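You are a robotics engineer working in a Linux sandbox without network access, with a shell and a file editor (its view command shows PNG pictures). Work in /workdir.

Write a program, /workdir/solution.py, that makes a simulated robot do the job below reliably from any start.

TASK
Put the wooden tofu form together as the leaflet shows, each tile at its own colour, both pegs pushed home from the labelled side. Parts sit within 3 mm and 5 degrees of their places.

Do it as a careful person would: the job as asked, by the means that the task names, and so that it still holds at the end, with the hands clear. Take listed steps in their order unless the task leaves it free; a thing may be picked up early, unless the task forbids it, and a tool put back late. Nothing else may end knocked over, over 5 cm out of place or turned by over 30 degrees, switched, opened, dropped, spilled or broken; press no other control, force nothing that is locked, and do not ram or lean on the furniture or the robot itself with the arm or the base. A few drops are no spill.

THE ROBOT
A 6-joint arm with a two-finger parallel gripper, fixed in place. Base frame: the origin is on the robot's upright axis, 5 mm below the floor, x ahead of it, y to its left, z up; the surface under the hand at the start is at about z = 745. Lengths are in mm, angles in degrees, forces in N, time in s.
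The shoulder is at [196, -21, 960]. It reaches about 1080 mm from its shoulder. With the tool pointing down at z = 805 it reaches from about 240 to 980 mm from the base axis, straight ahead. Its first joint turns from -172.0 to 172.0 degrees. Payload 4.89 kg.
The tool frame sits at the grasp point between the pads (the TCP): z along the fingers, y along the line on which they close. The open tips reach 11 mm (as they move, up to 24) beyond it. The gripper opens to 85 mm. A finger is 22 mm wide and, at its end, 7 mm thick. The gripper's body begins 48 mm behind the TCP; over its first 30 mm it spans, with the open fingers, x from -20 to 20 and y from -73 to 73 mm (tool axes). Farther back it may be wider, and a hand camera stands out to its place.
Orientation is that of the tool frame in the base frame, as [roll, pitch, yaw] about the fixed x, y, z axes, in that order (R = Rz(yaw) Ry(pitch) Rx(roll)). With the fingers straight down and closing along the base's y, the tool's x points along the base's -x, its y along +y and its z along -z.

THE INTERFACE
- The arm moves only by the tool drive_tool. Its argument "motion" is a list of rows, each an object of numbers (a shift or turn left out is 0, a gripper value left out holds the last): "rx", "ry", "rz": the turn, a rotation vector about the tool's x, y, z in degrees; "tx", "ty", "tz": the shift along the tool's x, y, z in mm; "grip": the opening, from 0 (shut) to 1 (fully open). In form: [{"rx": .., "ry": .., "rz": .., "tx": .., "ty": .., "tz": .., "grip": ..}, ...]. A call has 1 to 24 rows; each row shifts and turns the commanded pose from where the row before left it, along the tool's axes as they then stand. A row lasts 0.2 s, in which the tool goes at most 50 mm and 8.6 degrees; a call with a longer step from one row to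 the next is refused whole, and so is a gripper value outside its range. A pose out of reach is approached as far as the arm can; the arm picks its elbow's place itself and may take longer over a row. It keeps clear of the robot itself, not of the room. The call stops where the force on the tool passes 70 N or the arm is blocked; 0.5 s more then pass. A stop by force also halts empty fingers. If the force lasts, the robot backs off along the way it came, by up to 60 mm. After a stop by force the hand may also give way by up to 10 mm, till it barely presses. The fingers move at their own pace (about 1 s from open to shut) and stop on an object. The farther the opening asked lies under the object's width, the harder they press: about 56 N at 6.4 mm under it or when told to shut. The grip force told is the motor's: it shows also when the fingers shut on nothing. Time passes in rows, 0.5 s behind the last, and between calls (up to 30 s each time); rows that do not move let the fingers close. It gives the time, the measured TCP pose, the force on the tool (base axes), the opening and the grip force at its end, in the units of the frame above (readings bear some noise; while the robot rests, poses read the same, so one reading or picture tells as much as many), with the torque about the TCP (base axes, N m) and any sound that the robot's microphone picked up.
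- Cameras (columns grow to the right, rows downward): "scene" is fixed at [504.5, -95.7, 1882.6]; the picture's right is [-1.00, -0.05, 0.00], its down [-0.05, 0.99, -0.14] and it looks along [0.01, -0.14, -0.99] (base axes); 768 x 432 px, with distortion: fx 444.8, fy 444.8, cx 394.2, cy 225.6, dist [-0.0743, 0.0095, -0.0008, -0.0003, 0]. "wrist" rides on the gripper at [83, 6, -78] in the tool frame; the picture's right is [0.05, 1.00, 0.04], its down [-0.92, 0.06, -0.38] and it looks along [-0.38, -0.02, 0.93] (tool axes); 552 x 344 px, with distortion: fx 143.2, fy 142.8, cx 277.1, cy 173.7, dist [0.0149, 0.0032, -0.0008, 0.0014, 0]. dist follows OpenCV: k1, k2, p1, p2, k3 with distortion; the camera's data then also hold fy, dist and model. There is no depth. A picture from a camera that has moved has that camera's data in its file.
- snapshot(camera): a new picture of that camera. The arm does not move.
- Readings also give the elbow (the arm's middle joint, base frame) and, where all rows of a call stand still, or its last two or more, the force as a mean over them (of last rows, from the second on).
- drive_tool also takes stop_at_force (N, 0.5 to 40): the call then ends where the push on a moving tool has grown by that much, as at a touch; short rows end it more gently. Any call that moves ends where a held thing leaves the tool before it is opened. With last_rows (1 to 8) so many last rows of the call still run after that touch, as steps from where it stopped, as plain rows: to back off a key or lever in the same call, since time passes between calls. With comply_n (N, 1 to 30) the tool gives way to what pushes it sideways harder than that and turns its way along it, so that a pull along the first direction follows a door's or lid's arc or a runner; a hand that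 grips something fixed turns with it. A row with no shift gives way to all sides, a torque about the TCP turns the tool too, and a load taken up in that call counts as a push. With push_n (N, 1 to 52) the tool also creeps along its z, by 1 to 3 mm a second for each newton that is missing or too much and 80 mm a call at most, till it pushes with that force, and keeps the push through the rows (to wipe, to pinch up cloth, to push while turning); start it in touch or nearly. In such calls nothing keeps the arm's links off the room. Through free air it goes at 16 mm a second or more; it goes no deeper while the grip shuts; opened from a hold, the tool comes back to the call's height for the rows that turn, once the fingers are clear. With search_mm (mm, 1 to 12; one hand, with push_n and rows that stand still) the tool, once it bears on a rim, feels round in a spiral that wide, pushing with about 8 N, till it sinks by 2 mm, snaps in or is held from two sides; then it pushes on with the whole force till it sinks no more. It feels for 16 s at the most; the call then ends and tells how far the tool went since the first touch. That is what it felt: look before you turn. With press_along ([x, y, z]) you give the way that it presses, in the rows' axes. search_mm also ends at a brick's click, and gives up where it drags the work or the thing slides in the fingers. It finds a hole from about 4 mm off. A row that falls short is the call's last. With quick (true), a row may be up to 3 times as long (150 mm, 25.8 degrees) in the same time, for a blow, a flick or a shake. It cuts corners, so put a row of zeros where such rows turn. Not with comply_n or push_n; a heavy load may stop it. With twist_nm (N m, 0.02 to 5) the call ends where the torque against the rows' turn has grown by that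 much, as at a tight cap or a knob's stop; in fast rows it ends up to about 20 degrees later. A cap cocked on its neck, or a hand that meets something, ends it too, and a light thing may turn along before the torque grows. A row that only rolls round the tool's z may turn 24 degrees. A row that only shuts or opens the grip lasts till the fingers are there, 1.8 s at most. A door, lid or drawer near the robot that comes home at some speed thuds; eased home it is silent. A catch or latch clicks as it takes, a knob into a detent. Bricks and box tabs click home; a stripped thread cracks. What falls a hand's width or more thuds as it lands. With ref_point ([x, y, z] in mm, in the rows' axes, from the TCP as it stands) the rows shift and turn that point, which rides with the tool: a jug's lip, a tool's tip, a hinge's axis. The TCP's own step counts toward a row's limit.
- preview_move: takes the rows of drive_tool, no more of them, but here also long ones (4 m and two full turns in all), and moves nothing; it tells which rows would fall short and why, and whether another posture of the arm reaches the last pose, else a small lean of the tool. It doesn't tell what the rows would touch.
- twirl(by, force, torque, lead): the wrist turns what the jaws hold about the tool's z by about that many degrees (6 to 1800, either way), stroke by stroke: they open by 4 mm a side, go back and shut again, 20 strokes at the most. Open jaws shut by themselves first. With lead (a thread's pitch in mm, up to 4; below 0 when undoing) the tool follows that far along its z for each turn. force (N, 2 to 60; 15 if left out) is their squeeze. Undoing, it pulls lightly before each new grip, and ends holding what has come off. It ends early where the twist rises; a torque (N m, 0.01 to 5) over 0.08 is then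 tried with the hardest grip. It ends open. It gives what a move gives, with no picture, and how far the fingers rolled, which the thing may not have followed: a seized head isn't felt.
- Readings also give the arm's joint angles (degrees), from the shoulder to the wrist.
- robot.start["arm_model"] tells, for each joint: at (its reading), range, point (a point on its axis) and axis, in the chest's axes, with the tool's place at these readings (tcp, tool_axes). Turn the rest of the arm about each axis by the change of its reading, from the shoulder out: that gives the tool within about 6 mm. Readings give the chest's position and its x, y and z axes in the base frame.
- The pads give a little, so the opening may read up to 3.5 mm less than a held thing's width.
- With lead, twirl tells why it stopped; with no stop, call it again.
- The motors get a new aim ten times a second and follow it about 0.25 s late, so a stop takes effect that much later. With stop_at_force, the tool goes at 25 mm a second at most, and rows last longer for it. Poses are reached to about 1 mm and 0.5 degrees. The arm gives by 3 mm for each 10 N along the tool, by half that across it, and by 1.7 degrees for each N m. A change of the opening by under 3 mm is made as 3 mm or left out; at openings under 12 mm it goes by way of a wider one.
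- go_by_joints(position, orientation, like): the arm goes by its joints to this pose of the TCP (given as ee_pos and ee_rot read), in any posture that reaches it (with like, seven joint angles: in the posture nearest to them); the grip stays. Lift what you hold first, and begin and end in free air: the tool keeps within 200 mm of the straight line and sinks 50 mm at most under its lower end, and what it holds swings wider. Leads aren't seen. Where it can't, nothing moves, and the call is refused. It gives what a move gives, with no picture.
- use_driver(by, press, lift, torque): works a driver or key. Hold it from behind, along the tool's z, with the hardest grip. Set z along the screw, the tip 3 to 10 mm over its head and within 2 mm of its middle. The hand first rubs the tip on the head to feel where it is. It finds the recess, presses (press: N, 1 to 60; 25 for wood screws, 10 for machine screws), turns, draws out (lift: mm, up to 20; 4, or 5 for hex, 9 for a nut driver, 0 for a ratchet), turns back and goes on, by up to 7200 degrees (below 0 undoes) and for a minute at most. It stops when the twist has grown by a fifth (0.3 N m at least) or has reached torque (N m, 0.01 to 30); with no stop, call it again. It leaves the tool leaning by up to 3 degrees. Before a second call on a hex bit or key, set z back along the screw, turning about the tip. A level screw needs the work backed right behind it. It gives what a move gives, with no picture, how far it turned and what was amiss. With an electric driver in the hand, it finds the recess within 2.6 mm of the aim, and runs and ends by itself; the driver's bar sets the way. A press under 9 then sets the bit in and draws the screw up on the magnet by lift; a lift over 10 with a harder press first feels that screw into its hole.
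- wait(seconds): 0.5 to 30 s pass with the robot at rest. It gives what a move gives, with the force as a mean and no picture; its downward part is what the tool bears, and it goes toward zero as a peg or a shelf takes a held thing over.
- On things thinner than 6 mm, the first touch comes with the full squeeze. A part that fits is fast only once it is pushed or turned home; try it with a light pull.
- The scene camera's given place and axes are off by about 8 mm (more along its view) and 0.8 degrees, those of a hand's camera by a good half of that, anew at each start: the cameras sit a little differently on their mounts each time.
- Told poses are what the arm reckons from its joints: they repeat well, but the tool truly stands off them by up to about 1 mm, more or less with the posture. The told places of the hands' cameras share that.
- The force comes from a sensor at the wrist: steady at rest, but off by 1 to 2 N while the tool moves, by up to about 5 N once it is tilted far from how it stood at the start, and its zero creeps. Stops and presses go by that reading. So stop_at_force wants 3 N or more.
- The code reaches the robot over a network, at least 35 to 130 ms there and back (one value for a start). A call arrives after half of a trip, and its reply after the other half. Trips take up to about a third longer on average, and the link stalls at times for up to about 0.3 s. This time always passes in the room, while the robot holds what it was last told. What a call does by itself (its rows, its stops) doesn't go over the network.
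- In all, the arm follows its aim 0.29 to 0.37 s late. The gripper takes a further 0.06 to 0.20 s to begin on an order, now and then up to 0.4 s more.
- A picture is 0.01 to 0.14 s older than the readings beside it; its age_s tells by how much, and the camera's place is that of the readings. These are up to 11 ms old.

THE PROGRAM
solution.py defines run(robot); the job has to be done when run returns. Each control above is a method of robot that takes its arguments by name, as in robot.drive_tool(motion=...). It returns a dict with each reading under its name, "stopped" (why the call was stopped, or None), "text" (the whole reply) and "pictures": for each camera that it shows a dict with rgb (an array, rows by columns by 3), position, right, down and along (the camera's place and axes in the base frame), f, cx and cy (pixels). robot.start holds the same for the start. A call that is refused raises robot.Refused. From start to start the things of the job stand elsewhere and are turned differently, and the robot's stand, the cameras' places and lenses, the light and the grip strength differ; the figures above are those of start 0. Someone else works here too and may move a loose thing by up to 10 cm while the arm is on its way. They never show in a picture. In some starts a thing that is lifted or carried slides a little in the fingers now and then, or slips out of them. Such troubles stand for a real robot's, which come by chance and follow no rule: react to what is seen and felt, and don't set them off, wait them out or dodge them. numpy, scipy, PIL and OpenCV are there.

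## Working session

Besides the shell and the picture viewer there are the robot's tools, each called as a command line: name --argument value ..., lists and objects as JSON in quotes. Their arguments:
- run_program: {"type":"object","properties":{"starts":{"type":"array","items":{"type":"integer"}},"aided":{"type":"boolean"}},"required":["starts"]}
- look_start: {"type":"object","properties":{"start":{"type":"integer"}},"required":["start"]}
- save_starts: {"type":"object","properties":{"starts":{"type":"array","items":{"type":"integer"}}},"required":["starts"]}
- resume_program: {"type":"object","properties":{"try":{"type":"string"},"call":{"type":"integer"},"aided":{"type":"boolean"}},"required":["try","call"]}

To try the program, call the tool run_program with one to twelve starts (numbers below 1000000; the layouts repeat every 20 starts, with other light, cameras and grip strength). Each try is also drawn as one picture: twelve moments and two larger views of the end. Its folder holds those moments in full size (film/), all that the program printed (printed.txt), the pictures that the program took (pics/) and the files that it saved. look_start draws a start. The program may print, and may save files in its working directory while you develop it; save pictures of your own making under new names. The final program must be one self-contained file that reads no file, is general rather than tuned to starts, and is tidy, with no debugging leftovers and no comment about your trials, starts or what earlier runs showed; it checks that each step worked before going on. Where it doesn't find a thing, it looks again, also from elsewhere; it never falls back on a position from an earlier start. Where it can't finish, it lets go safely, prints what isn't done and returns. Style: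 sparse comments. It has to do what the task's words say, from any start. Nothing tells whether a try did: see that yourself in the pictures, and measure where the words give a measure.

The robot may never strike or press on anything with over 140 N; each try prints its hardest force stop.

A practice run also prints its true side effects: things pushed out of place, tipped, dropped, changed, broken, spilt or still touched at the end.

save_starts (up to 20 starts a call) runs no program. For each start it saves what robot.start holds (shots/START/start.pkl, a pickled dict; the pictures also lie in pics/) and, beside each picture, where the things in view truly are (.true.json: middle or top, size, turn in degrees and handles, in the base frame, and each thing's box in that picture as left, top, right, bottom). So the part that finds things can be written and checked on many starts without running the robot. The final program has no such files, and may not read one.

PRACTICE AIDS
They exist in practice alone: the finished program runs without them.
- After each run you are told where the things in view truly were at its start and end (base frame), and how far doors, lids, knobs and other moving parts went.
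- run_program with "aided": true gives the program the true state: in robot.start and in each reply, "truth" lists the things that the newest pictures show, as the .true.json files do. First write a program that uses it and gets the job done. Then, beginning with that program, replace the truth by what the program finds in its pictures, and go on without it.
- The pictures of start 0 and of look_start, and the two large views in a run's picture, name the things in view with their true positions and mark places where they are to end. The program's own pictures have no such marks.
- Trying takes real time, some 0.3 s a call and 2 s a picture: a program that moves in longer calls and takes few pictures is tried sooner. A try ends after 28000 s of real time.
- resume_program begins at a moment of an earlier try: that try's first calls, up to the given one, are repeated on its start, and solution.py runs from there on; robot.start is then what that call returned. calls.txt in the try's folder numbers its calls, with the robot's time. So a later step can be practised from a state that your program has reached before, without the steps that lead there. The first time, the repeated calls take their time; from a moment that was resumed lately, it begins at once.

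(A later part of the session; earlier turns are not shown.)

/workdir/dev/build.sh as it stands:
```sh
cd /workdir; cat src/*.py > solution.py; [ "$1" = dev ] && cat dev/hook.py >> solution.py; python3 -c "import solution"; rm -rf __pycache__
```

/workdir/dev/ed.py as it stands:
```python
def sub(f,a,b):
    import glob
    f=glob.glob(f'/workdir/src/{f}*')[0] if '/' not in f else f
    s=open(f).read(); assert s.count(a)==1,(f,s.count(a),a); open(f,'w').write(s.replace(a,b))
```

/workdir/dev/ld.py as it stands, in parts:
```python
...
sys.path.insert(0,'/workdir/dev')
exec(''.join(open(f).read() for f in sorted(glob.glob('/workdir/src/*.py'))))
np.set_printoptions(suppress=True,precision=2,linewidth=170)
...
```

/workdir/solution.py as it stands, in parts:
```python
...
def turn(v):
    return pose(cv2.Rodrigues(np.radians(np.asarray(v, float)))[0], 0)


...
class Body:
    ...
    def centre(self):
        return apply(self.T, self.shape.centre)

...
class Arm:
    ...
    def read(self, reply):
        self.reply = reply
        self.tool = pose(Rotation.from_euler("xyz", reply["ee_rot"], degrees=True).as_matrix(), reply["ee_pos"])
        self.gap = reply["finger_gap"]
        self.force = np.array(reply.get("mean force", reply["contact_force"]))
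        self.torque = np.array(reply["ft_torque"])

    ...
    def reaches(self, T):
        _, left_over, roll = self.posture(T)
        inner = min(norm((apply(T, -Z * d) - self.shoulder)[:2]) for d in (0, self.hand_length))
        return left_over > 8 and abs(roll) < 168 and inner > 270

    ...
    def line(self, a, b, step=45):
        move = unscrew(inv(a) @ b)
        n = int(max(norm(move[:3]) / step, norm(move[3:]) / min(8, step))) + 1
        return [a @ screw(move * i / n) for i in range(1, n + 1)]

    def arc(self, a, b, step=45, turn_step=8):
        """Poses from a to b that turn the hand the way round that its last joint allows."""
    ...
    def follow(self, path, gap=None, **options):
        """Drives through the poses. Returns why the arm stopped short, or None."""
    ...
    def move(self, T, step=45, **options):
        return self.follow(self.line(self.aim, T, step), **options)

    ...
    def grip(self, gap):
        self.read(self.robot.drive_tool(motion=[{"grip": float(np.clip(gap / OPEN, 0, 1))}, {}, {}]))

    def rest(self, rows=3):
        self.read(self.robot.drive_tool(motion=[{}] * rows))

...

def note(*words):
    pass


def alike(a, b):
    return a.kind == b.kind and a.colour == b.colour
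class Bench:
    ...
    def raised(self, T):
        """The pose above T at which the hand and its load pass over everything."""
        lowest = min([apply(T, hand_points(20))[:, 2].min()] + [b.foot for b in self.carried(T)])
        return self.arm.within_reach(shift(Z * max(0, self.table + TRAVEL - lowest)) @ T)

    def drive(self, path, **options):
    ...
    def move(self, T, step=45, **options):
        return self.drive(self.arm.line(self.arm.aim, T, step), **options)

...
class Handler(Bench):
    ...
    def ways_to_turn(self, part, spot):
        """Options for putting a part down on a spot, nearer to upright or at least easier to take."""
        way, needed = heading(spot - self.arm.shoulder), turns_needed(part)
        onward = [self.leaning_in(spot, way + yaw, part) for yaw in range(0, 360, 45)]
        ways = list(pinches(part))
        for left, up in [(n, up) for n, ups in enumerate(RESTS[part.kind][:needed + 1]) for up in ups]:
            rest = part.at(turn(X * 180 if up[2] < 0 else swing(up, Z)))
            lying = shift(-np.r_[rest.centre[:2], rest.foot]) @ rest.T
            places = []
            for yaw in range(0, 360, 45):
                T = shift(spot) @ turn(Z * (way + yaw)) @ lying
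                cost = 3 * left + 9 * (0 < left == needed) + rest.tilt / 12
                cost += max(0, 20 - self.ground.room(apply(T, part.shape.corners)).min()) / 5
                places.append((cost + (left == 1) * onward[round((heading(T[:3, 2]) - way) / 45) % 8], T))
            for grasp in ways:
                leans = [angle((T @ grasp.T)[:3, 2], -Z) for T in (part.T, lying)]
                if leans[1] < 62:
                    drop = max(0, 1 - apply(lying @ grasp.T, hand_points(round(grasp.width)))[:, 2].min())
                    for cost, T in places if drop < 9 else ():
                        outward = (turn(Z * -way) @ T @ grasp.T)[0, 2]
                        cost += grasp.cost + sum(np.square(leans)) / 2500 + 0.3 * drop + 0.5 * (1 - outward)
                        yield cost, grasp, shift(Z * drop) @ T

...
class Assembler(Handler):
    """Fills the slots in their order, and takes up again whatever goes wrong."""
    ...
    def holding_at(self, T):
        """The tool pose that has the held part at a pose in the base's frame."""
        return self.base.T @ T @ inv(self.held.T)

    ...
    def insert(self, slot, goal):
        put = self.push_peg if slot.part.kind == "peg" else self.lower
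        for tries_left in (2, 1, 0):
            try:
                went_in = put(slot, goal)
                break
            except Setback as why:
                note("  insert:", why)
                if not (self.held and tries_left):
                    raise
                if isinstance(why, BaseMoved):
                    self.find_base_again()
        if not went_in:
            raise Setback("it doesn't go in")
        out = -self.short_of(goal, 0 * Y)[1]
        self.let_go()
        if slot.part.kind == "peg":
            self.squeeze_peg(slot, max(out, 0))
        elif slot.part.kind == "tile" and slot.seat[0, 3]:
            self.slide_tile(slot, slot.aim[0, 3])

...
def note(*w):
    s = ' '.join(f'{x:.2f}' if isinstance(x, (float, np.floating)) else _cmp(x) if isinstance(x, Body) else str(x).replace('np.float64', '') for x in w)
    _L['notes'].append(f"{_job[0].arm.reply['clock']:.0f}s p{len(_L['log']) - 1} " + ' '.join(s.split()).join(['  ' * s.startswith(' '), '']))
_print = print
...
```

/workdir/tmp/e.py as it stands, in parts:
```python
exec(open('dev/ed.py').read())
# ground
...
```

```bash
cd /workdir && cat src/c_vision.py; cat dev/off.py dev/resume.py
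```

```text
# ---------------------------------------------------------------- vision

FLAT = np.array([30, 30, 6, 0.05, 0.05, 20])
LOOSE = np.array([30, 30, 10, 20, 20, 20])


def ramp(x, zero, one):
    return np.clip((x - zero) / (one - zero), 0, 1)


def told_pose(data):
    axes = np.transpose([data["right"], data["down"], data["along"]])
    return pose(Rotation.from_matrix(axes).as_matrix(), data["position"])


def sample(image, pixels, method=cv2.INTER_LINEAR):
    pixels = np.asarray(pixels, np.float32)
    values = cv2.remap(image, pixels.reshape(len(pixels), -1, 2), None, method)
    return values.reshape(pixels.shape[:-1] + image.shape[2:])


def disc(radius):
    return cv2.getStructuringElement(cv2.MORPH_ELLIPSE, (2 * int(radius) + 1,) * 2)


class Lens:
    """What is learnt about a camera: how it truly sits on its mount, and how it shows the colours."""

    def __init__(self):
        self.fix = np.eye(4)
        self.white = np.ones(3, np.float32)
        self.hue = {"red": 0.0, "dark": 18.0, "light": 32.0, "yellow": 50.0}

    def balance(self, image):
        hue, sat, val = cv2.split(cv2.cvtColor(image / self.white, cv2.COLOR_RGB2HSV))
        return (hue + 90) % 360 - 90, sat, val

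    def learn(self, views):
        pixels = np.concatenate([cv2.blur(v.image, (3, 3))[::2, ::2].reshape(-1, 3) for v in views])
        grey = pixels[pixels.min(1) > 0.62 * pixels.max(1)]
        self.white = np.median(grey[grey.sum(1) > 0.75 * np.percentile(grey.sum(1), 97)], 0)
        hue, sat, val = self.balance(pixels[None])
        typical = {"red": (abs(hue) < 14) & (sat > 0.62) & (val > 0.8),
                   "dark": (abs(hue - 16) < 12) & (sat > 0.42) & (abs(val - 0.6) < 0.15),
                   "light": (abs(hue - 34) < 11) & (abs(sat - 0.47) < 0.11) & (val > 0.85) & (pixels.max(1) < 248),
                   "yellow": (abs(hue - 51) < 10) & (sat > 0.63) & (val > 1.1)}
        self.hue.update({name: float(np.median(hue[m])) for name, m in typical.items() if m.sum() > 40})
        for view in views:
            view.masks = None

    def classify(self, image):
        hue, sat, val = self.balance(cv2.GaussianBlur(image, (0, 0), 0.7))
        red, dark, light, yellow = (self.hue[k] for k in ("red", "dark", "light", "yellow"))
        chroma = sat * val
        warm = ramp(sat, 0.12, 0.34) * ramp(chroma, 0.04, 0.1) * (abs(hue - 20) < 55)
        is_red = ramp((dark - hue) / max(dark - red, 8) + (chroma - 0.45) * (chroma > 0.3), 0.35, 0.75)
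        is_red *= ramp(chroma, 0.12, 0.24)
        is_yellow = ramp((hue - light) / max(yellow - light, 8) + 2 * (sat - 0.6) * (sat > 0.45), 0.4, 0.8)
        pale = (hue - dark) / max(light - dark, 8)
        is_light = np.maximum(ramp(pale + 0.9 * (val - 0.6), 0.3, 0.7), ramp(val, 0.75, 0.92))
        light_in_shade = 0.55 * ramp(pale + 0.3 * ramp(val, 0.55, 0.25), 0.35, 0.7)
        wood = warm * (1 - is_red) * (1 - is_yellow)
        ground = np.clip(cv2.dilate(cv2.blur(val * (1 - warm), (9, 9)), np.ones((61, 61))), 0.6, 1.1)
        return {"warm": warm, "wood": wood, "red": warm * is_red, "yellow": warm * is_yellow,
                "light": wood * np.maximum(is_light, light_in_shade), "dark": wood * (1 - is_light),
                "green": ramp(sat, 0.12, 0.34) * ramp(chroma, 0.04, 0.1) * (abs(hue - 128) < 42),
                "blue": ramp(sat, 0.08, 0.2) * ramp(chroma, 0.04, 0.08) * (abs(hue - 208) < 35),
                "black": ramp(val / ground, 0.75, 0.4) * ramp(chroma, 0.14, 0.08),
                "bare": ramp(sat, 0.2, 0.12) * ramp(val, 0.45, 0.6)}


class View:
    """A picture, with the camera's pose and (for the hand camera) the tool's."""

    def __init__(self, data, lens, tool=None, gap=None):
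        self.data, self.lens, self.tool, self.gap = data, lens, tool, gap
        self.image = data["rgb"].astype(np.float32)
        self.told = told_pose(data)
        self.focal = np.array([data["f"], data.get("fy", data["f"])])
        self.size = np.array(self.image.shape[1::-1])
        self.masks = None
        self.fingers = None if tool is None else finger_boxes(gap) + np.array([[-1.5, 0.2, -1], [1.5, -0.2, 0]])

    def from_hand(self):
        """The same picture with the tool's frame for the world."""
        twin = View(self.data, self.lens, np.eye(4), self.gap)
        twin.told, twin.masks = inv(self.tool) @ self.told, self.masks
        return twin

    @property
    def T(self):
        return self.told @ self.lens.fix

    def mask(self, colour):
        self.masks = self.masks or self.lens.classify(self.image)
        return self.masks[colour]

    def project(self, points):
        q = apply(inv(self.T), points)
        x, y = np.moveaxis(q[..., :2] / np.maximum(q[..., 2:], 1e-2), -1, 0).clip(-3, 3)
        k1, k2, p1, p2, k3 = self.data.get("dist", np.zeros(5))
        r = np.minimum(x * x + y * y, 1.2 * ((self.size / 2 / self.focal) ** 2).sum())
        radial = 1 + r * (k1 + r * (k2 + r * k3))
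        bent = [x * radial + 2 * p1 * x * y + p2 * (r + 2 * x * x), y * radial + 2 * p2 * x * y + p1 * (r + 2 * y * y)]
        return np.stack(bent, -1) * self.focal + [self.data["cx"], self.data["cy"]]

    def shows(self, points, bodies=()):
        pixels = self.project(points)
        seen = ((pixels > 4) & (pixels < self.size - 5)).all(1)
        screens = [(b.T, b.shape.boxes) for b in bodies] + ([] if self.tool is None else [(self.tool, self.fingers)])
        eye = self.T[:3, 3]
        for T, boxes in screens:
            back = inv(T)
            seen[seen] = first_hit(apply(back, eye), apply(back, points[seen]), boxes) >= 1
        return seen


class Trace:
    """The edge points of a body that a view shows. Outline points blend where its own colour lies behind."""

    def __init__(self, view, body, others, outline, resting):
        shape = body.shape
        eye = apply(inv(body.T), view.T[:3, 3])
        outward = shape.one + shape.other
        facing = [((eye - shape.points) * n).sum(1) > 0 for n in (shape.one, shape.other)]
        keep = facing[0] | facing[1]
        if outline:
            keep = shape.convex & (facing[0] != facing[1])
            keep[keep] = first_hit(eye, (shape.sharp + outward)[keep], shape.boxes) == np.inf
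            keep |= shape.painted
        elif resting:
            keep &= apply(body.T, shape.sharp)[:, 2] > body.foot + 1.5
        self.wanted = keep.sum()
        keep[keep] = view.shows(apply(body.T, (shape.sharp + 0.1 * outward)[keep]), [body, *others])
        self.view, self.index = view, np.flatnonzero(keep)
        self.update(body)
        if outline:
            beside = apply(body.T, np.r_[(shape.sharp + outward)[keep], (shape.sharp - 2 * outward)[keep]])
            hits = [first_hit(apply(inv(b.T), view.T[:3, 3]), apply(inv(b.T), beside), b.shape.boxes) for b in others]
            behind = np.argmin([np.full(len(beside), np.inf)] + hits, 0).reshape(2, -1)
            self.blends = np.array([False] + [b.colour == body.colour for b in others])[behind].any(0)
            self.alone = ~behind.any(0)
        elif len(self.index):
            # Edges that lie close together in the picture blur into one.
            across, along = self.normal @ self.pixels.T, self.tangent @ self.pixels.T
            edge = shape.edge[self.index]
            close = (abs(across - np.diag(across)[:, None]) < 2.8) & (abs(along - np.diag(along)[:, None]) < 2.5)
            self.index = self.index[~(close & (edge != edge[:, None]) & (abs(self.normal @ self.normal.T) > 0.7)).any(1)]
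            self.update(body)

    def update(self, body):
        shape, i = body.shape, self.index
        places = apply(body.T, shape.points[i] + [0 * shape.along[i], shape.along[i], shape.one[i] + shape.other[i]])
        self.points = places[0]
        self.pixels, ahead, outside = self.view.project(places)
        self.tangent = unit(ahead - self.pixels)
        self.normal = self.tangent @ [[0, 1], [-1, 0]]
        self.normal *= np.where(((outside - self.pixels) * self.normal).sum(1) < 0, -1, 1)[:, None]

    def profile(self, image, offsets, method):
        line = self.pixels[:, None] + self.normal[:, None] * offsets[:, None]
        return sum(sample(image, line + s * self.tangent[:, None], method) for s in (-1, 0, 1)) / 3

    def measure(self, reach, colour=None):
        """Offset in pixels and strength of the nearest edge: of the colour's patch, or of any kind."""
        if colour:
            offsets = np.arange(-reach - 3, reach + 3.1)
            values = self.profile(self.view.mask(colour), offsets, cv2.INTER_LINEAR)
            slope = (values[:, :-4] + values[:, 1:-3] - values[:, 3:-1] - values[:, 4:]) / 1.6 * ~self.blends[:, None]
            offsets, step = offsets[3:-3], 1.0
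        else:
            offsets = np.arange(-reach - 1, reach + 1.1, 0.5)
            values = self.profile(self.view.image, offsets, cv2.INTER_CUBIC)
            slope = norm(values[:, 2:] - values[:, :-2], axis=2) / (0.13 * self.view.lens.white.mean())
            offsets, step = offsets[2:-2], 0.5
        before, peak, after = slope[:, :-2], slope[:, 1:-1], slope[:, 2:]
        merit = ((peak >= before) & (peak > after) & (peak > 0.22)) * np.sqrt(abs(peak)) * np.exp(-(offsets / reach) ** 2)
        best = np.arange(len(merit)), merit.argmax(1)
        before, peak, after = before[best], peak[best], after[best]
        fine = np.clip(0.5 * (before - after) / np.minimum(before - 2 * peak + after, -1e-6), -0.5, 0.5)
        return offsets[best[1]] + step * fine, np.minimum(peak, 1) * (merit[best] > 0)

    def gradient(self):
        """How the points' pixels move along their normals as the points move in the world."""
        T = self.view.T
        q = apply(inv(T), self.points)
        n = self.normal * self.view.focal / q[:, 2:]
        return np.c_[n, -(n * q[:, :2]).sum(1) / q[:, 2]] @ T[:3, :3].T


def neighbours(body, bodies, margin=90):
    room = norm(body.shape.size) / 2 + margin
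    return [b for b in bodies if b is not body and norm(b.centre - body.centre) < room + norm(b.shape.size) / 2]


def fit(body, views, spread, others=(), coarse=(), fine=(3, 2, 2), calibrate=False, resting=True, pivot=None):
    """Moves a body till its edges lie on those in the views; spread is how far each of six ways may go.

    coarse and fine list search widths in pixels, for the colour's outline and for all edges.
    With calibrate, the kit's scale and the camera's place on its mount are fitted too.
    """
    start, lens = body, views[0].lens
    pivot = body.centre if pivot is None else pivot
    others = neighbours(body, others)
    stiff = np.diag(np.r_[spread, [5, 5, 5, 0.5, 0.5, 0.5, 0.05] if calibrate else []] ** -2.0)
    state = np.r_[np.zeros(6), np.r_[unscrew(lens.fix), 0] if calibrate else []]
    for reach, colour in [(r, body.colour) for r in coarse] + [(r, None) for r in fine]:
        rows, errors, weights = [], [], []
        for view in views:
            trace = Trace(view, body, others, colour is not None, resting)
            if len(trace.index) < 4:
                continue
            error, strength = trace.measure(reach, colour)
            g = trace.gradient()
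            columns = [g, np.radians(np.cross(trace.points - pivot - state[:3], g))]
            if calibrate:
                axes, eye = view.T[:3, :3], view.T[:3, 3]
                columns += [-g @ axes, -np.radians(np.cross(trace.points - eye, g)) @ axes,
                            (g * (trace.points - body.T[:3, 3])).sum(1, keepdims=True)]
            rows.append(np.hstack(columns))
            errors.append(error)
            _, edge, points = np.unique(body.shape.edge[trace.index], return_inverse=True, return_counts=True)
            weights.append(strength ** 2 * (0.6 if colour else 3) / (1 + points[edge] / 12))
        if not rows:
            continue
        rows, errors, weights = map(np.concatenate, (rows, errors, weights))
        step = np.zeros(len(state))
        for width in (0.6, 0.35, 0.2, 0.2):
            weighted = rows.T * weights / (1 + ((errors - rows @ step) / (width * reach)) ** 2) ** 1.5
            step = np.linalg.solve(weighted @ rows + stiff, weighted @ errors - stiff @ state)
        state = state + step
        body = start.at(about(pivot, screw(state)) @ start.T)
        if calibrate:
            lens.fix = screw(state[6:12])
            body.shape = Shape(body.kind, start.shape.scale * (1 + state[12]))
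    body = body.at(body.T)
    body.score = match(body, views, others)
    return body


def match(body, views, others=()):
    """The share of a body's outline that the views bear out, in colour and edge."""
    good = count = wanted = 0
    for view in views:
        trace = Trace(view, body, others, True, True)
        wanted += trace.wanted
        if len(trace.index):
            error, strength = trace.measure(2.5)
            own, wood = (trace.profile(view.mask(c), np.array([-2.5, -1.5]), cv2.INTER_LINEAR).max(1)
                         for c in (body.colour, "wood"))
            inside = np.where(trace.alone & (body.colour in ("light", "dark")), wood, own)
            borne = ramp(inside, 0.2, 0.6) * ramp(strength, 0.2, 0.45) * ramp(abs(error), 1.8, 0.8)
            shade = sample(view.mask("black"), trace.pixels - trace.normal) * (body.colour != "black")
            good += borne[~trace.blends].sum()
            count += np.where(trace.blends, 0.2 - 0.17 * borne, 1 - 0.7 * shade * (1 - borne)).sum()
    return good / max(count, 0.12 * wanted, 8)


def agreement(body, views, others=(), resting=True):
    """How exactly all edges of a body lie on edges in the views, with each direction given its say."""
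    good, count = np.zeros(3), np.zeros(3)
    for view in views:
        trace = Trace(view, body, neighbours(body, others), False, resting)
        if len(trace.index):
            error, strength = trace.measure(2)
            direction = abs(body.shape.along[trace.index]).argmax(1)
            good += np.bincount(direction, ramp(strength, 0.1, 0.5) * ramp(abs(error), 1.2, 0.3), 3)
            count += np.bincount(direction, minlength=3)
    say = count / (count + 20)
    return (good / np.maximum(count, 1)) @ say / max(say.sum(), 0.5)


def in_sight(body, views, others):
    """The share of a body's outline that the views can show."""
    traces = [Trace(view, body, neighbours(body, others), True, True) for view in views]
    return sum(len(t.index) for t in traces) / max(sum(t.wanted for t in traces), 1)


def best_views(point, views, count, others=()):
    near = point + np.r_[np.eye(3), -np.eye(3)[:2]] * 20

    def merit(view):
        ray = view.T[:3, 3] - point
        return view.shows(near, others).mean() ** 2 * ray[2] / norm(ray) ** 2

    return [v for v in sorted(views, key=merit, reverse=True)[:count] if merit(v) > 0]


class Plan:
    """A map from above of a square patch, on which the views agree about colours at a height."""

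    def __init__(self, views, centre, half, cell=2.0):
        self.views, self.cell = views, cell
        self.count = int(2 * half / cell / 8 + 1) * 8
        self.origin = np.asarray(centre[:2]) - self.count * cell / 2
        self.layers = {}

    def layer(self, colour, z):
        key = colour, round(z)
        if key not in self.layers:
            line = (np.arange(self.count // 4) * 4 + 1.5) * self.cell
            x, y = np.meshgrid(line + self.origin[0], line + self.origin[1])
            grid = np.stack([x, y, np.full_like(x, z)], -1)
            total, weights = 0.0, 1e-9
            for view in self.views:
                ray = view.T[:3, 3] - grid
                seen = view.shows(grid.reshape(-1, 3)).reshape(x.shape)
                weight = cv2.erode(seen.astype(np.float32), None) * ramp(unit(ray)[..., 2], 0.5, 0.85)
                weight, pixels = (cv2.resize(a.astype(np.float32), None, fx=4, fy=4) for a in (weight, view.project(grid)))
                total, weights = total + weight * sample(view.mask(colour), pixels), weights + weight
            self.layers[key] = (total / weights).astype(np.float32)
        return self.layers[key]

    def guesses(self, body, floor, count, known=()):
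        """Likely poses of a body that rests at a height on the face that it has downward now."""
        body = body.at(shift(np.r_[-body.centre[:2], floor - body.foot]) @ body.T)
        level = body.levelled().T
        boxes = np.sort(apply(level, body.shape.solids), 1)
        heights = [boxes[0, 1, 2] - 1] if body.kind == "base" else np.unique(boxes[:2, 1, 2].round() - 1)
        lo, hi = boxes.min((0, 1)) - 12, boxes.max((0, 1)) + 12
        x, y = (a.ravel() for a in np.meshgrid(np.arange(lo[0], hi[0], 1.1), np.arange(lo[1], hi[1], 1.1)))
        pad = int(norm(hi[:2] - lo[:2]) / self.cell)
        boxes = np.sort(apply(level, body.shape.boxes), 1)
        layers, probes = [], []
        for number, z in enumerate(heights):
            layer = ramp(self.layer(body.colour, z), 0.42, 0.88)
            if body.colour == "black":
                layer = layer - cv2.morphologyEx(layer, cv2.MORPH_OPEN, disc(17 / self.cell))
            layers.append(np.pad(layer, pad))
            cut = boxes[(boxes[:, 0, 2] < z) & (boxes[:, 1, 2] >= z)][..., :2]
            depth = box_distance(np.c_[x, y], cut)
            for sign, where in ((1, depth < -1.5), (-1, abs(depth - 2.5 * self.cell) < self.cell)):
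                chosen = np.random.default_rng(0).choice(np.flatnonzero(where), 90)
                probes += [(x[i], y[i], number, sign / 90 / len(heights)) for i in chosen]
        layers, probes = np.array(layers), np.array(probes)
        stride = 2 if body.shape.size[0] > 150 else 1
        cells = np.argwhere(layers[0, ::stride, ::stride] > 0.5) * stride
        places = np.c_[self.origin + (cells[:, ::-1] - pad) * self.cell, np.full(len(cells), heights[0] - 2)]
        free = cv2.erode(layers[0], np.ones((int(min(hi[:2] - lo[:2]) / self.cell) + 2,) * 2))[tuple(cells.T)] < 0.5
        for other in known:
            free[free] = box_distance(apply(inv(other.T), places[free]), other.shape.solids) > 1
        cells, places = cells[free], places[free, :2]
        if not len(cells):
            return []
        flat = cells @ [layers.shape[2], 1]
        period = PERIOD[body.kind] if body.up[2] else 360
        yaws = np.arange(0, period, min(7.5, 300 * self.cell / body.shape.size.max()))
        scores = []
        for yaw in yaws:
            u, v = (probes[:, :2] @ turn(Z * yaw)[:2, :2].T / self.cell).round().astype(int).T
            offsets = probes[:, 2].astype(int) * layers[0].size + v * layers.shape[2] + u
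            scores.append(layers.ravel()[flat[:, None] + offsets] @ probes[:, 3].astype(np.float32))
        score, yaw = np.max(scores, 0), yaws[np.argmax(scores, 0)]
        found = []
        while len(found) < count and score.max() > 0.25:
            i = score.argmax()
            found.append(body.at(shift(np.r_[places[i], 0]) @ turn(Z * yaw[i]) @ body.T))
            found[-1].score = score[i]
            local = (places - places[i]) @ turn(Z * yaw[i])[:2, :2]
            score[(abs(local) < (hi - lo)[:2] / 2 - 8).all(1)] = 0
        return found


def refine(guess, views, others=(), coarse=(8, 5, 3)):
    """Fits a resting part, lying flat if that does as well as lying askew."""
    views = best_views(guess.centre, views, 4, neighbours(guess, others))
    if not views:
        return guess.at(guess.T)
    askew = fit(guess, views, LOOSE, others, coarse)
    flat = fit((askew if askew.tilt < 6 else guess).levelled(), views, FLAT, others, coarse[1:])
    for body in (flat, askew):
        body.merit = body.score + agreement(body, views, others) + 0.06 * (body.up[2] == 1)
    return flat if flat.merit > askew.merit - (0.15 if askew.tilt < 3.5 else 0.01) else askew


def refine_any_way(guess, views, others):
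    """A peg looks much alike on its four long faces, so each of them is tried."""
    first = refine(guess, views, others)
    rolls = (90, 180, 270) if guess.kind == "peg" and first.score > 0.45 else ()
    return max([first] + [refine(first.turned(Y * roll), views, others) for roll in rolls], key=lambda b: b.merit)


def overlaps(body, others):
    outer = apply(body.T, body.shape.skin[::3])
    tests = (outer, 3, 0.03), (outer * 0.8 + body.centre * 0.2, 0, 0.2)
    return any((box_distance(apply(inv(b.T), points), b.shape.boxes) < -depth).mean() > share
               for b in neighbours(body, others, 0) for points, depth, share in tests)


FALLS = {"side": [X * 90, X * 180], "cross": [X * 90, X * 180], "bar": [X * 90], "tile": [X * 90],
         "block": [X * 90, X * 113], "peg": [Y * 90, Y * -90, X * 90]}


def detect(plan, model, floors, count, known, fallen, least):
    """Up to count parts like the model, upright or (if fallen) on any face."""
    faces = [np.zeros(3)] + (FALLS[model.kind] if fallen else [])
    fits = []
    for face in faces:
        guesses = [g for z in floors for g in plan.guesses(model.at(turn(face)), z, count + 4, known)]
        for guess in sorted(guesses, key=lambda g: -g.score)[:3 * count + 7]:
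            sure = [b for b in fits if b.score > 0.9 and not fallen]
            if len(sure) < count and not overlaps(guess, sure):
                fits.append(refine_any_way(guess, plan.views, [*known, *sure]))
    found = []
    for body in sorted(fits, key=lambda b: -b.merit):
        height, points = body.foot - floors[0], apply(body.T, body.shape.skin)
        borne = height > -5 and (height < 22 or any(b.distance(points) < 6 for b in known))
        if body.score > least and borne and not overlaps(body, [*known, *found]):
            found.append(body)
    return found[:count]


def label_colours(base, views):
    """For each cell, how much of each tile colour its label shows."""
    points = apply(base.T, np.array([[x, -63, 26.2] for x in CELLS]) * base.shape.scale)
    seen = [view.shows(points, [base]) for view in views]
    total = sum(np.array([sample(v.mask(c), v.project(points)) * s for c in TILE_COLOURS]) for v, s in zip(views, seen))
    return (total / np.maximum(np.sum(seen, 0), 1)).T


def detect_base(views, centre, half, table, scales):
    """The best fit of the base, with its labels on its -y side, or None."""
    plan = Plan(views, centre, half, cell=4.0)
    guesses = [g for s in scales for g in plan.guesses(Body(Shape("base", s), np.eye(4)), table, 2)]
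    fits = []
    for guess in sorted(guesses, key=lambda g: -g.score)[:3]:
        near = best_views(guess.centre, views, 4)
        if near:
            base = fit(guess, near, FLAT * [1, 1, 3, 1, 1, 1], coarse=(12, 8, 5, 3), fine=())
            base.T = max((base.T, base.T @ turn(Z * 180)), key=lambda T: label_colours(base.at(T), near).sum())
            base.score += guess.score + label_colours(base, near).max(1).mean()
            fits.append(base)
    return max(fits, key=lambda b: b.score, default=None)


def relief(tile, view):
    """The darkness of a tile's upper face along the lines where a cross, ring or diamond would show its walls."""
    x, y = np.meshgrid(*[np.arange(-21, 21.1, 0.5)] * 2)
    points = apply(tile.T, np.stack([x, y, np.full_like(x, 12)], -1) * tile.shape.scale)
    face = np.log(sample(view.image, view.project(points), cv2.INTER_CUBIC).sum(2).clip(1))
    smooth = cv2.GaussianBlur(cv2.medianBlur(face[::3, ::3].copy(), 5), (0, 0), 0.5)
    dark = cv2.resize(smooth, None, fx=3, fy=3)[1:-1, 1:-1] - face
    dark -= cv2.GaussianBlur(dark, (0, 0), 4)
    toward = unit(apply(inv(tile.T), view.T[:3, 3])[:2])
    sums = []
    for level in (np.minimum(abs(x), abs(y)), np.hypot(x, y), (abs(x) + abs(y)) / 2 ** 0.5):
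        dy, dx = np.gradient(level, 0.5)
        lines = np.exp(-((level - np.arange(1, 17, 0.4)[:, None, None]) / 0.7) ** 2)
        for sign in (1, -1):
            walls = lines * np.maximum(sign * (dx * toward[0] + dy * toward[1]), 0)
            sums.append((walls * dark).sum((1, 2)) / norm(walls, axis=(1, 2)))
    return np.array(sums)


def standout(values):
    """The largest value, in standard deviations of the bulk."""
    return values.max() / (1.48 * np.median(abs(values)) + 1e-9)


class Ground:
    """The table top: where the trays lie, and how much bare room there is round a point."""

    def __init__(self, plan, table, scale, shoulder):
        self.origin, self.cell = plan.origin, plan.cell
        blue = (plan.layer("blue", table + TRAY * scale) > 0.5).astype(np.float32)
        trays = cv2.morphologyEx(cv2.morphologyEx(blue, cv2.MORPH_OPEN, disc(2)), cv2.MORPH_CLOSE, disc(20))
        self.heights = (table + TRAY * scale * trays).astype(np.float32)
        bare = (plan.layer("bare", table) > 0.75) & (trays == 0)
        # The leaflet stands at the back, and its white margin looks like bare table.
        near = norm(np.indices(bare.shape).T * self.cell + self.origin - shoulder[:2], axis=2) < 660
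        unprinted = bare | near | (cv2.dilate(trays, disc(20)) > 0)
        rooms = [cv2.distanceTransform(m.astype(np.uint8), cv2.DIST_L2, 5) * self.cell for m in (bare, unprinted)]
        self.rooms = np.minimum(rooms[0], rooms[1] - 35)

    def room(self, points):
        return sample(self.rooms, (points[:, :2] - self.origin) / self.cell)

    def clearance(self, points):
        return (points[:, 2] - sample(self.heights, (points[:, :2] - self.origin) / self.cell)).min()


exec(open('/workdir/dev/ld.py').read().split("if __name__")[0])
class Fake:
    class Refused(Exception): pass
    def preview_move(s,**k): return {'text':''}
def offline(run,i):
    r=Fake();r.start=pickle.load(open(f"/workdir/shots/{int(run.split('start')[1])%40}/start.pkl",'rb'))
    self=Assembler(r);d=pickle.load(open(f'/workdir/runs/{run}/log.pkl','rb'));l=d['log'][i]
    L=self.arm.lens;L.fix,L.white,L.hue=l['fix'],l['white'],l['hue'];sc=l['bodies'][0][3]
    self.shapes={k:Shape(k,sc) for k in DRAWINGS}
    B=[Body(self.shapes[k],T,c) for k,c,T,_ in l['bodies']]
    self.base=B[0];self.table=self.base.foot;self.slots=make_slots(self.shapes,TILE_COLOURS)
    for s,f in zip(self.slots,l['filled']): s.filled=f
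    self.loose=B[1+sum(l['filled']):]
    for b,s in zip(self.loose,l['scores']): b.score=s
    self.ground=Ground.__new__(Ground);vars(self.ground).update(d['ground']);self.arm.aim=self.arm.tool=l['tool']
    return self
# usage: resume.py RUN PICTURE_INDEX : builds dev solution that takes its state from that picture; prints the call number
import sys,pickle,glob,os,zlib
os.system('sh /workdir/dev/build.sh dev')
run=sorted(glob.glob(f'/workdir/runs/{sys.argv[1]}*'))[0];d=pickle.load(open(run+'/log.pkl','rb'));i=int(sys.argv[2])
pics=sorted(glob.glob(run+'/pics/*_wrist.png'),key=lambda p:int(os.path.basename(p).split('_')[0]))[-len(d['log']):]
l={k:d['log'][i][k] for k in ('fix','white','hue','bodies','held','scores','filled','width')};l['ground']=dict(d['ground'],rooms=(d['ground']['rooms']/4).round()*4)
s=open('/workdir/solution.py').read().replace('RESUME = None','RESUME = '+repr((zlib.compress(pickle.dumps(l)),)))
open('/workdir/solution.py','w').write(s+''.join(open(f).read() for f in sys.argv[3:]))
print(os.path.basename(run),[c for c in open(run+'/calls.txt') if 'snapshot' in c][i-len(d['log'])])
```

```bash
cd /workdir && python3 - <<'E'
exec(open('dev/ed.py').read())
sub('f',"cost = 3 * left + 9 * (0 < left == needed) + rest.tilt / 12","cost = 3 * left + (9 + 3 * len(self.bad_spots)) * (0 < left == needed) + rest.tilt / 12")
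E
cat > dev/clean.py <<'E'
# builds the final solution.py: no notes, no hook
import ast,glob,re
s=''.join(open(f).read() for f in sorted(glob.glob('/workdir/src/*.py')))
s=s.replace('def note(*words):\n    pass\n\n\n','')
s=''.join(l for l in s.splitlines(True) if not l.strip().startswith('note('))
s=s.replace('''            except Setback as why:
                if not (self.held and tries_left):''','''            except Setback as why:
                if not (self.held and tries_left):''')
s=re.sub(r'\n{4,}','\n\n\n',s).rstrip()+'\n'
assert 'note' not in s
ast.parse(s)
open('/workdir/solution.py','w').write(s)
print(len(s.splitlines()),'lines; longest',max(map(len,s.splitlines())))
E
python3 dev/clean.py; python3 -m pyflakes solution.py 2>&1 | head; 
cat > dev/stress.py <<'E'

_P = {"tile": 0.7}; _POTHER = 0.15
_rng = [None]; _dropped = set()
_insert = Assembler.insert
def _ins(self, slot, goal):
    arm = self.arm
    if _rng[0] is None: _rng[0] = np.random.default_rng(int(abs(self.base.centre[0]) * 1000))
    r = _rng[0]
    if id(slot) not in _dropped:
        _dropped.add(id(slot))
        if r.random() < _P.get(slot.part.kind, _POTHER):
            tip = r.choice([0, 1]) * r.uniform(-50, 50)
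            here, there = self.raised(arm.aim), self.raised(self.holding_at(goal))
            path = arm.line(arm.aim, here, 25) + arm.arc(here, there, 35) + [there]
            k = r.integers(3, len(path))
            tipped = [self.raised(T @ turn(Y * tip)) for T in path[k:k + 3]]
            if not all(arm.reaches(T) for T in tipped): tipped = path[k:k + 3]
            self.drive(path[:k])
            self.move(tipped[0])
            note('DROP', k, len(path), tip)
            arm.follow(tipped, gap=self.width + 6)
            arm.grip(0)
            self.drive([arm.aim])
    return _insert(self, slot, goal)
Assembler.insert = _ins
_work = Assembler.work_on
def _w(self, slot):
    if self.arm.reply['clock'] > 3000: raise RuntimeError('time cap')
    return _work(self, slot)
Assembler.work_on = _w
def print(*w):
    note('PRINT', *w)
    if 'Traceback' in w[0] or 'Error' in w[0]: _print(w[0][-300:])
E
sh dev/build.sh dev; python3 dev/t8.py 016_start3 016_start7
```

```text
1807 lines; longest 130
python3.13: No module named pyflakes
016_start3 tile 6,4 | cross 6,2 | side 9 | block 2 | peg 10 | peg 6,8 | bar 9 1
016_start7 tile 7,3 | cross 8 | side 14 | block 2 | peg 8 | peg 7,4 | bar 9 1
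```

```bash
cd /workdir && sh dev/build.sh dev && cat dev/stress.py >> solution.py && python3 -c "import solution" && rm -rf __pycache__
```

```text
(no output)
```

run_program --starts '[0,1,4,6,8,9,11,16]' --aided true

```text
start 0: the program ran to its end; ended at 1123 s after 760 calls; force stops 0; side effects: none; picture: runs/019_start0/film.png
truly, at the start (base frame, mm): mould base middle [625.0, -291.0, 813.0], turned -141.0 degrees; mould side middle [917.0, -118.0, 779.0], turned 42.0 degrees; mould side middle [890.0, -82.0, 779.0], turned 50.0 degrees; green pattern tile middle [192.0, -476.0, 762.0], turned 160.0 degrees; press block middle [596.0, -520.0, 775.0], turned 121.0 degrees; yellow pattern tile middle [367.0, -349.0, 768.0], turned -87.0 degrees; press block middle [349.0, -462.0, 783.0], turned 152.0 degrees; red pattern tile middle [282.0, -380.0, 760.0], turned -154.0 degrees; press block middle [284.0, -548.0, 783.0], turned -144.0 degrees; cross board middle [474.0, -529.0, 776.0], turned 36.0 degrees; cross board middle [446.0, -465.0, 776.0], turned 38.0 degrees; cross board middle [377.0, -599.0, 776.0], turned 42.0 degrees; cross board middle [324.0, -575.0, 776.0], turned 42.0 degrees; press bar middle [847.0, -31.0, 761.0], turned 54.0 degrees; locking peg middle [833.0, 149.0, 754.0], turned 172.0 degrees; locking peg middle [736.0, 31.0, 754.0], turned 157.0 degrees
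truly, at the end (base frame, mm): mould base middle [625.0, -291.0, 813.0], turned -141.0 degrees; mould side middle [601.0, -262.0, 792.0], turned 39.0 degrees; mould side middle [649.0, -321.0, 792.0], turned 39.0 degrees; green pattern tile middle [674.0, -251.0, 772.0], turned 39.0 degrees; press block middle [596.0, -520.0, 775.0], turned 121.0 degrees; yellow pattern tile middle [601.0, -280.0, 800.0], turned -121.0 degrees; press block middle [349.0, -463.0, 783.0], turned 152.0 degrees; red pattern tile middle [575.0, -331.0, 772.0], turned 39.0 degrees; press block middle [284.0, -548.0, 783.0], turned -144.0 degrees; cross board middle [474.0, -529.0, 776.0], turned 36.0 degrees; cross board middle [446.0, -465.0, 776.0], turned 38.0 degrees; cross board middle [377.0, -599.0, 776.0], turned 42.0 degrees; cross board middle [324.0, -575.0, 776.0], turned 42.0 degrees; press bar middle [847.0, -31.0, 761.0], turned 54.0 degrees; locking peg middle [833.0, 149.0, 754.0], turned 172.0 degrees; locking peg middle [736.0, 31.0, 754.0], turned 157.0 degrees
filled 4 real 837 cpu 61

start 1: the program ran to its end; ended at 1428 s after 911 calls; force stops 0; side effects: mould chilli was dropped, not set down; picture: runs/019_start1/film.png
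truly, at the start (base frame, mm): mould base middle [487.0, -431.0, 807.0], turned -44.0 degrees; mould side middle [338.0, -632.0, 777.0], turned 50.0 degrees; mould side middle [303.0, -602.0, 777.0], turned 50.0 degrees; green pattern tile middle [122.0, -542.0, 752.0], turned -157.0 degrees; press block middle [430.0, -653.0, 773.0], turned -143.0 degrees; yellow pattern tile middle [760.0, 3.0, 767.0], turned 9.0 degrees; press block middle [735.0, -78.0, 781.0], turned -118.0 degrees; red pattern tile middle [197.0, -424.0, 752.0], turned 67.0 degrees; press block middle [659.0, -126.0, 781.0], turned -83.0 degrees; cross board middle [842.0, -126.0, 774.0], turned 39.0 degrees; cross board middle [816.0, -94.0, 774.0], turned 64.0 degrees; cross board middle [741.0, -208.0, 774.0], turned 39.0 degrees; cross board middle [715.0, -176.0, 774.0], turned 39.0 degrees; press bar middle [245.0, -564.0, 761.0], turned 59.0 degrees; locking peg middle [690.0, 45.0, 755.0], turned -86.0 degrees; locking peg middle [555.0, -159.0, 755.0], turned -57.0 degrees
truly, at the end (base frame, mm): mould base middle [490.0, -428.0, 807.0], turned -44.0 degrees; mould side middle [470.0, -448.0, 788.0], turned 136.0 degrees; mould side middle [509.0, -408.0, 788.0], turned 136.0 degrees; press block middle [450.0, -390.0, 803.0], turned -44.0 degrees; press block middle [530.0, -467.0, 803.0], turned -44.0 degrees; press block middle [490.0, -429.0, 803.0], turned 136.0 degrees; cross board middle [510.0, -447.0, 791.0], turned -134.0 degrees; cross board middle [430.0, -370.0, 791.0], turned -134.0 degrees; cross board middle [470.0, -409.0, 791.0], turned -134.0 degrees; cross board middle [550.0, -486.0, 791.0], turned -134.0 degrees; press bar middle [490.0, -429.0, 837.0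], turned 136.0 degrees; locking peg middle [405.0, -345.0, 854.0], turned -44.0 degrees; locking peg middle [576.0, -510.0, 854.0], turned -44.0 degrees; mould bar board middle [278.0, -581.0, 756.0], turned -130.0 degrees; mould leaflet middle [736.0, -631.0, 879.0], turned -126.0 degrees
filled 15 real 1281 cpu 51

start 4: the program ran to its end; ended at 1960 s after 1234 calls; force stops 0; side effects: none; picture: runs/019_start4/film.png
truly, at the start (base frame, mm): mould base middle [605.0, -369.0, 812.0], turned -112.0 degrees; mould side middle [813.0, -111.0, 781.0], turned 48.0 degrees; mould side middle [777.0, -79.0, 781.0], turned 48.0 degrees; green pattern tile middle [105.0, -534.0, 755.0], turned 40.0 degrees; press block middle [479.0, -593.0, 777.0], turned -151.0 degrees; yellow pattern tile middle [308.0, -401.0, 770.0], turned 163.0 degrees; press block middle [314.0, -522.0, 784.0], turned 141.0 degrees; red pattern tile middle [241.0, -374.0, 755.0], turned 153.0 degrees; press block middle [243.0, -590.0, 784.0], turned 108.0 degrees; cross board middle [425.0, -548.0, 778.0], turned 52.0 degrees; cross board middle [403.0, -512.0, 778.0], turned 48.0 degrees; cross board middle [344.0, -642.0, 778.0], turned 48.0 degrees; cross board middle [311.0, -612.0, 778.0], turned 48.0 degrees; press bar middle [708.0, -29.0, 764.0], turned -124.0 degrees; locking peg middle [675.0, 74.0, 757.0], turned 173.0 degrees; locking peg middle [476.0, -189.0, 757.0], turned -126.0 degrees
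truly, at the end (base frame, mm): mould base middle [606.0, -370.0, 812.0], turned -113.0 degrees; mould side middle [633.0, -382.0, 792.0], turned -114.0 degrees; mould side middle [580.0, -358.0, 792.0], turned -114.0 degrees; press block middle [629.0, -316.0, 808.0], turned -23.0 degrees; press block middle [584.0, -423.0, 808.0], turned -114.0 degrees; press block middle [607.0, -370.0, 808.0], turned -114.0 degrees; cross board middle [618.0, -343.0, 795.0], turned 156.0 degrees; cross board middle [641.0, -290.0, 795.0], turned -23.0 degrees; cross board middle [571.0, -450.0, 795.0], turned -24.0 degrees; cross board middle [595.0, -396.0, 795.0], turned 156.0 degrees; press bar middle [606.0, -370.0, 843.0], turned 67.0 degrees; locking peg middle [657.0, -257.0, 861.0], turned -113.0 degrees; locking peg middle [558.0, -485.0, 860.0], turned -113.0 degrees; mould bar board middle [752.0, -56.0, 758.0], turned -132.0 degrees; mould leaflet middle [807.0, -593.0, 881.0], turned -134.0 degrees
filled 15 real 1643 cpu 105

start 6: the program ran to its end; ended at 1661 s after 1068 calls; force stops 0; side effects: none; picture: runs/019_start6/film.png
truly, at the start (base frame, mm): mould base middle [743.0, -113.0, 798.0], turned -32.0 degrees; mould side middle [958.0, 105.0, 768.0], turned 62.0 degrees; mould side middle [916.0, 128.0, 768.0], turned 62.0 degrees; green pattern tile middle [448.0, -450.0, 757.0], turned -119.0 degrees; press block middle [405.0, -356.0, 764.0], turned -130.0 degrees; yellow pattern tile middle [547.0, -173.0, 742.0], turned 60.0 degrees; press block middle [571.0, -376.0, 771.0], turned -47.0 degrees; red pattern tile middle [484.0, -250.0, 742.0], turned -177.0 degrees; press block middle [512.0, -470.0, 771.0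], turned 135.0 degrees; cross board middle [670.0, -402.0, 765.0], turned 61.0 degrees; cross board middle [640.0, -368.0, 765.0], turned 61.0 degrees; cross board middle [604.0, -520.0, 765.0], turned 61.0 degrees; cross board middle [566.0, -499.0, 765.0], turned 61.0 degrees; press bar middle [865.0, 155.0, 751.0], turned -126.0 degrees; locking peg middle [847.0, 263.0, 752.0], turned -79.0 degrees; locking peg middle [746.0, 185.0, 744.0], turned 144.0 degrees
truly, at the end (base frame, mm): mould base middle [753.0, -186.0, 798.0], turned -32.0 degrees; mould side middle [738.0, -210.0, 779.0], turned 148.0 degrees; mould side middle [768.0, -161.0, 779.0], turned -32.0 degrees; press block middle [803.0, -217.0, 794.0], turned 149.0 degrees; press block middle [704.0, -156.0, 794.0], turned -121.0 degrees; press block middle [753.0, -186.0, 794.0], turned -32.0 degrees; cross board middle [729.0, -170.0, 782.0], turned -121.0 degrees; cross board middle [778.0, -201.0, 782.0], turned -121.0 degrees; cross board middle [827.0, -231.0, 782.0], turned -121.0 degrees; cross board middle [680.0, -140.0, 782.0], turned 59.0 degrees; press bar middle [754.0, -186.0, 830.0], turned 148.0 degrees; locking peg middle [859.0, -250.0, 847.0], turned -32.0 degrees; locking peg middle [649.0, -120.0, 847.0], turned -32.0 degrees; mould bar board middle [886.0, 144.0, 745.0], turned -118.0 degrees; mould leaflet middle [1060.0, -311.0, 868.0], turned -123.0 degrees; mould tile board middle [557.0, -416.0, 745.0], turned -119.0 degrees
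filled 15 real 1490 cpu 72

start 8: the program ran to its end; ended at 433 s after 488 calls; force stops 0; side effects: none; picture: runs/019_start8/film.png
truly, at the start (base frame, mm): mould base middle [505.0, -424.0, 801.0], turned -154.0 degrees; mould side middle [780.0, -274.0, 771.0], turned 30.0 degrees; mould side middle [757.0, -233.0, 771.0], turned 30.0 degrees; green pattern tile middle [10.0, -612.0, 746.0], turned 64.0 degrees; press block middle [383.0, -288.0, 767.0], turned -76.0 degrees; yellow pattern tile middle [230.0, -485.0, 761.0], turned 16.0 degrees; press block middle [181.0, -601.0, 775.0], turned 150.0 degrees; red pattern tile middle [102.0, -460.0, 746.0], turned -164.0 degrees; press block middle [112.0, -643.0, 775.0], turned 42.0 degrees; cross board middle [287.0, -615.0, 768.0], turned 39.0 degrees; cross board middle [274.0, -595.0, 768.0], turned 36.0 degrees; cross board middle [192.0, -706.0, 768.0], turned 36.0 degrees; cross board middle [168.0, -672.0, 768.0], turned 36.0 degrees; press bar middle [736.0, -205.0, 755.0], turned 30.0 degrees; locking peg middle [642.0, -93.0, 749.0], turned -14.0 degrees; locking peg middle [652.0, -163.0, 756.0], turned -31.0 degrees
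truly, at the end (base frame, mm): mould base middle [505.0, -424.0, 801.0], turned -154.0 degrees; mould side middle [517.0, -450.0, 782.0], turned 26.0 degrees; mould side middle [499.0, -426.0, 769.0], turned 26.0 degrees; green pattern tile middle [10.0, -612.0, 746.0], turned 64.0 degrees; press block middle [383.0, -288.0, 767.0], turned -76.0 degrees; yellow pattern tile middle [230.0, -485.0, 761.0], turned 16.0 degrees; press block middle [181.0, -601.0, 775.0], turned 150.0 degrees; red pattern tile middle [102.0, -460.0, 746.0], turned -164.0 degrees; press block middle [112.0, -643.0, 775.0], turned 42.0 degrees; cross board middle [287.0, -615.0, 768.0], turned 39.0 degrees; cross board middle [274.0, -595.0, 768.0], turned 36.0 degrees; cross board middle [192.0, -706.0, 768.0], turned 36.0 degrees; cross board middle [168.0, -672.0, 768.0], turned 36.0 degrees; press bar middle [736.0, -205.0, 755.0], turned 30.0 degrees; locking peg middle [642.0, -93.0, 749.0], turned -14.0 degrees; locking peg middle [652.0, -163.0, 756.0], turned -31.0 degrees
filled 1 real 397 cpu 82

start 9: the program ran to its end; ended at 1832 s after 1185 calls; force stops 0; side effects: none; picture: runs/019_start9/film.png
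truly, at the start (base frame, mm): mould base middle [675.0, -335.0, 806.0], turned -135.0 degrees; mould side middle [921.0, -126.0, 775.0], turned 45.0 degrees; mould side middle [899.0, -105.0, 775.0], turned 44.0 degrees; green pattern tile middle [179.0, -528.0, 749.0], turned 64.0 degrees; press block middle [693.0, -514.0, 771.0], turned 32.0 degrees; yellow pattern tile middle [366.0, -349.0, 749.0], turned 172.0 degrees; press block middle [434.0, -482.0, 779.0], turned -169.0 degrees; red pattern tile middle [301.0, -411.0, 749.0], turned 9.0 degrees; press block middle [321.0, -549.0, 779.0], turned 31.0 degrees; cross board middle [522.0, -546.0, 772.0], turned 39.0 degrees; cross board middle [495.0, -512.0, 772.0], turned 39.0 degrees; cross board middle [411.0, -638.0, 772.0], turned 40.0 degrees; cross board middle [390.0, -598.0, 772.0], turned 39.0 degrees; press bar middle [872.0, -68.0, 759.0], turned 47.0 degrees; locking peg middle [866.0, 12.0, 760.0], turned -39.0 degrees; locking peg middle [635.0, -112.0, 752.0], turned 55.0 degrees
truly, at the end (base frame, mm): mould base middle [675.0, -335.0, 806.0], turned -136.0 degrees; mould side middle [695.0, -356.0, 787.0], turned 44.0 degrees; mould side middle [654.0, -315.0, 787.0], turned 44.0 degrees; press block middle [633.0, -376.0, 802.0], turned 44.0 degrees; press block middle [717.0, -295.0, 802.0], turned 134.0 degrees; press block middle [675.0, -335.0, 802.0], turned -46.0 degrees; cross board middle [737.0, -275.0, 790.0], turned -46.0 degrees; cross board middle [696.0, -315.0, 790.0], turned -46.0 degrees; cross board middle [612.0, -396.0, 790.0], turned 134.0 degrees; cross board middle [654.0, -356.0, 790.0], turned -46.0 degrees; press bar middle [675.0, -335.0, 838.0], turned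 44.0 degrees; locking peg middle [587.0, -423.0, 855.0], turned -136.0 degrees; locking peg middle [765.0, -250.0, 855.0], turned -136.0 degrees; mould leaflet middle [834.0, -651.0, 876.0], turned -143.0 degrees; mould bar board middle [875.0, -81.0, 753.0], turned -136.0 degrees
filled 15 real 1501 cpu 67

start 11: the program ran to its end; ended at 1815 s after 1144 calls; force stops 0; side effects: none; picture: runs/019_start11/film.png
truly, at the start (base frame, mm): mould base middle [576.0, -410.0, 794.0], turned -51.0 degrees; mould side middle [857.0, -224.0, 763.0], turned 41.0 degrees; mould side middle [825.0, -187.0, 763.0], turned 41.0 degrees; green pattern tile middle [192.0, -570.0, 749.0], turned -50.0 degrees; press block middle [756.0, -389.0, 759.0], turned -157.0 degrees; yellow pattern tile middle [341.0, -416.0, 747.0], turned -64.0 degrees; press block middle [356.0, -523.0, 767.0], turned -78.0 degrees; red pattern tile middle [247.0, -484.0, 747.0], turned 117.0 degrees; press block middle [245.0, -593.0, 767.0], turned 68.0 degrees; cross board middle [436.0, -600.0, 760.0], turned 36.0 degrees; cross board middle [413.0, -547.0, 760.0], turned 48.0 degrees; cross board middle [310.0, -684.0, 760.0], turned 47.0 degrees; cross board middle [293.0, -618.0, 760.0], turned 47.0 degrees; press bar middle [801.0, -143.0, 747.0], turned 44.0 degrees; locking peg middle [854.0, 68.0, 740.0], turned -107.0 degrees; locking peg middle [686.0, -47.0, 740.0], turned -122.0 degrees
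truly, at the end (base frame, mm): mould base middle [583.0, -405.0, 794.0], turned -52.0 degrees; mould side middle [559.0, -423.0, 775.0], turned -52.0 degrees; mould side middle [605.0, -387.0, 775.0], turned -52.0 degrees; press block middle [618.0, -451.0, 790.0], turned 128.0 degrees; press block middle [582.0, -405.0, 790.0], turned -142.0 degrees; press block middle [546.0, -359.0, 790.0], turned -52.0 degrees; cross board middle [528.0, -336.0, 778.0], turned -142.0 degrees; cross board middle [600.0, -428.0, 778.0], turned 38.0 degrees; cross board middle [564.0, -382.0, 778.0], turned -142.0 degrees; cross board middle [636.0, -474.0, 778.0], turned -142.0 degrees; press bar middle [582.0, -405.0, 826.0], turned -52.0 degrees; locking peg middle [508.0, -306.0, 844.0], turned -52.0 degrees; locking peg middle [661.0, -502.0, 843.0], turned -52.0 degrees; mould bar board middle [803.0, -162.0, 741.0], turned -139.0 degrees; mould leaflet middle [809.0, -680.0, 864.0], turned -138.0 degrees
filled 15 real 1500 cpu 78

start 16: the program ran to its end; ended at 1497 s after 930 calls; force stops 0; side effects: mould plain was dropped, not set down; picture: runs/019_start16/film.png
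truly, at the start (base frame, mm): mould base middle [666.0, -260.0, 807.0], turned -117.0 degrees; mould side middle [948.0, -48.0, 775.0], turned 54.0 degrees; mould side middle [908.0, -18.0, 775.0], turned 54.0 degrees; green pattern tile middle [254.0, -467.0, 748.0], turned 96.0 degrees; press block middle [300.0, -384.0, 771.0], turned 150.0 degrees; yellow pattern tile middle [409.0, -305.0, 759.0], turned 143.0 degrees; press block middle [442.0, -451.0, 779.0], turned -53.0 degrees; red pattern tile middle [360.0, -422.0, 764.0], turned -122.0 degrees; press block middle [365.0, -503.0, 779.0], turned -35.0 degrees; cross board middle [545.0, -457.0, 772.0], turned 58.0 degrees; cross board middle [508.0, -433.0, 772.0], turned 85.0 degrees; cross board middle [472.0, -574.0, 772.0], turned 58.0 degrees; cross board middle [430.0, -564.0, 772.0], turned 48.0 degrees; press bar middle [851.0, 31.0, 758.0], turned 44.0 degrees; locking peg middle [834.0, 74.0, 759.0], turned -77.0 degrees; locking peg middle [631.0, -110.0, 751.0], turned 173.0 degrees
truly, at the end (base frame, mm): mould base middle [668.0, -261.0, 807.0], turned -118.0 degrees; mould side middle [642.0, -246.0, 787.0], turned -118.0 degrees; mould side middle [694.0, -274.0, 787.0], turned -118.0 degrees; press block middle [696.0, -208.0, 802.0], turned -118.0 degrees; press block middle [668.0, -261.0, 802.0], turned 62.0 degrees; press block middle [640.0, -313.0, 802.0], turned 62.0 degrees; cross board middle [625.0, -339.0, 790.0], turned -28.0 degrees; cross board middle [653.0, -286.0, 790.0], turned 152.0 degrees; cross board middle [709.0, -182.0, 790.0], turned -28.0 degrees; cross board middle [681.0, -234.0, 790.0], turned 152.0 degrees; press bar middle [668.0, -261.0, 839.0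], turned -118.0 degrees; locking peg middle [609.0, -373.0, 857.0], turned -118.0 degrees; locking peg middle [730.0, -150.0, 857.0], turned -118.0 degrees; mould leaflet middle [890.0, -531.0, 875.0], turned -126.0 degrees; mould bar board middle [881.0, 2.0, 752.0], turned -126.0 degrees; mould tile board middle [429.0, -465.0, 752.0], turned -122.0 degrees
filled 15 real 1224 cpu 55
```

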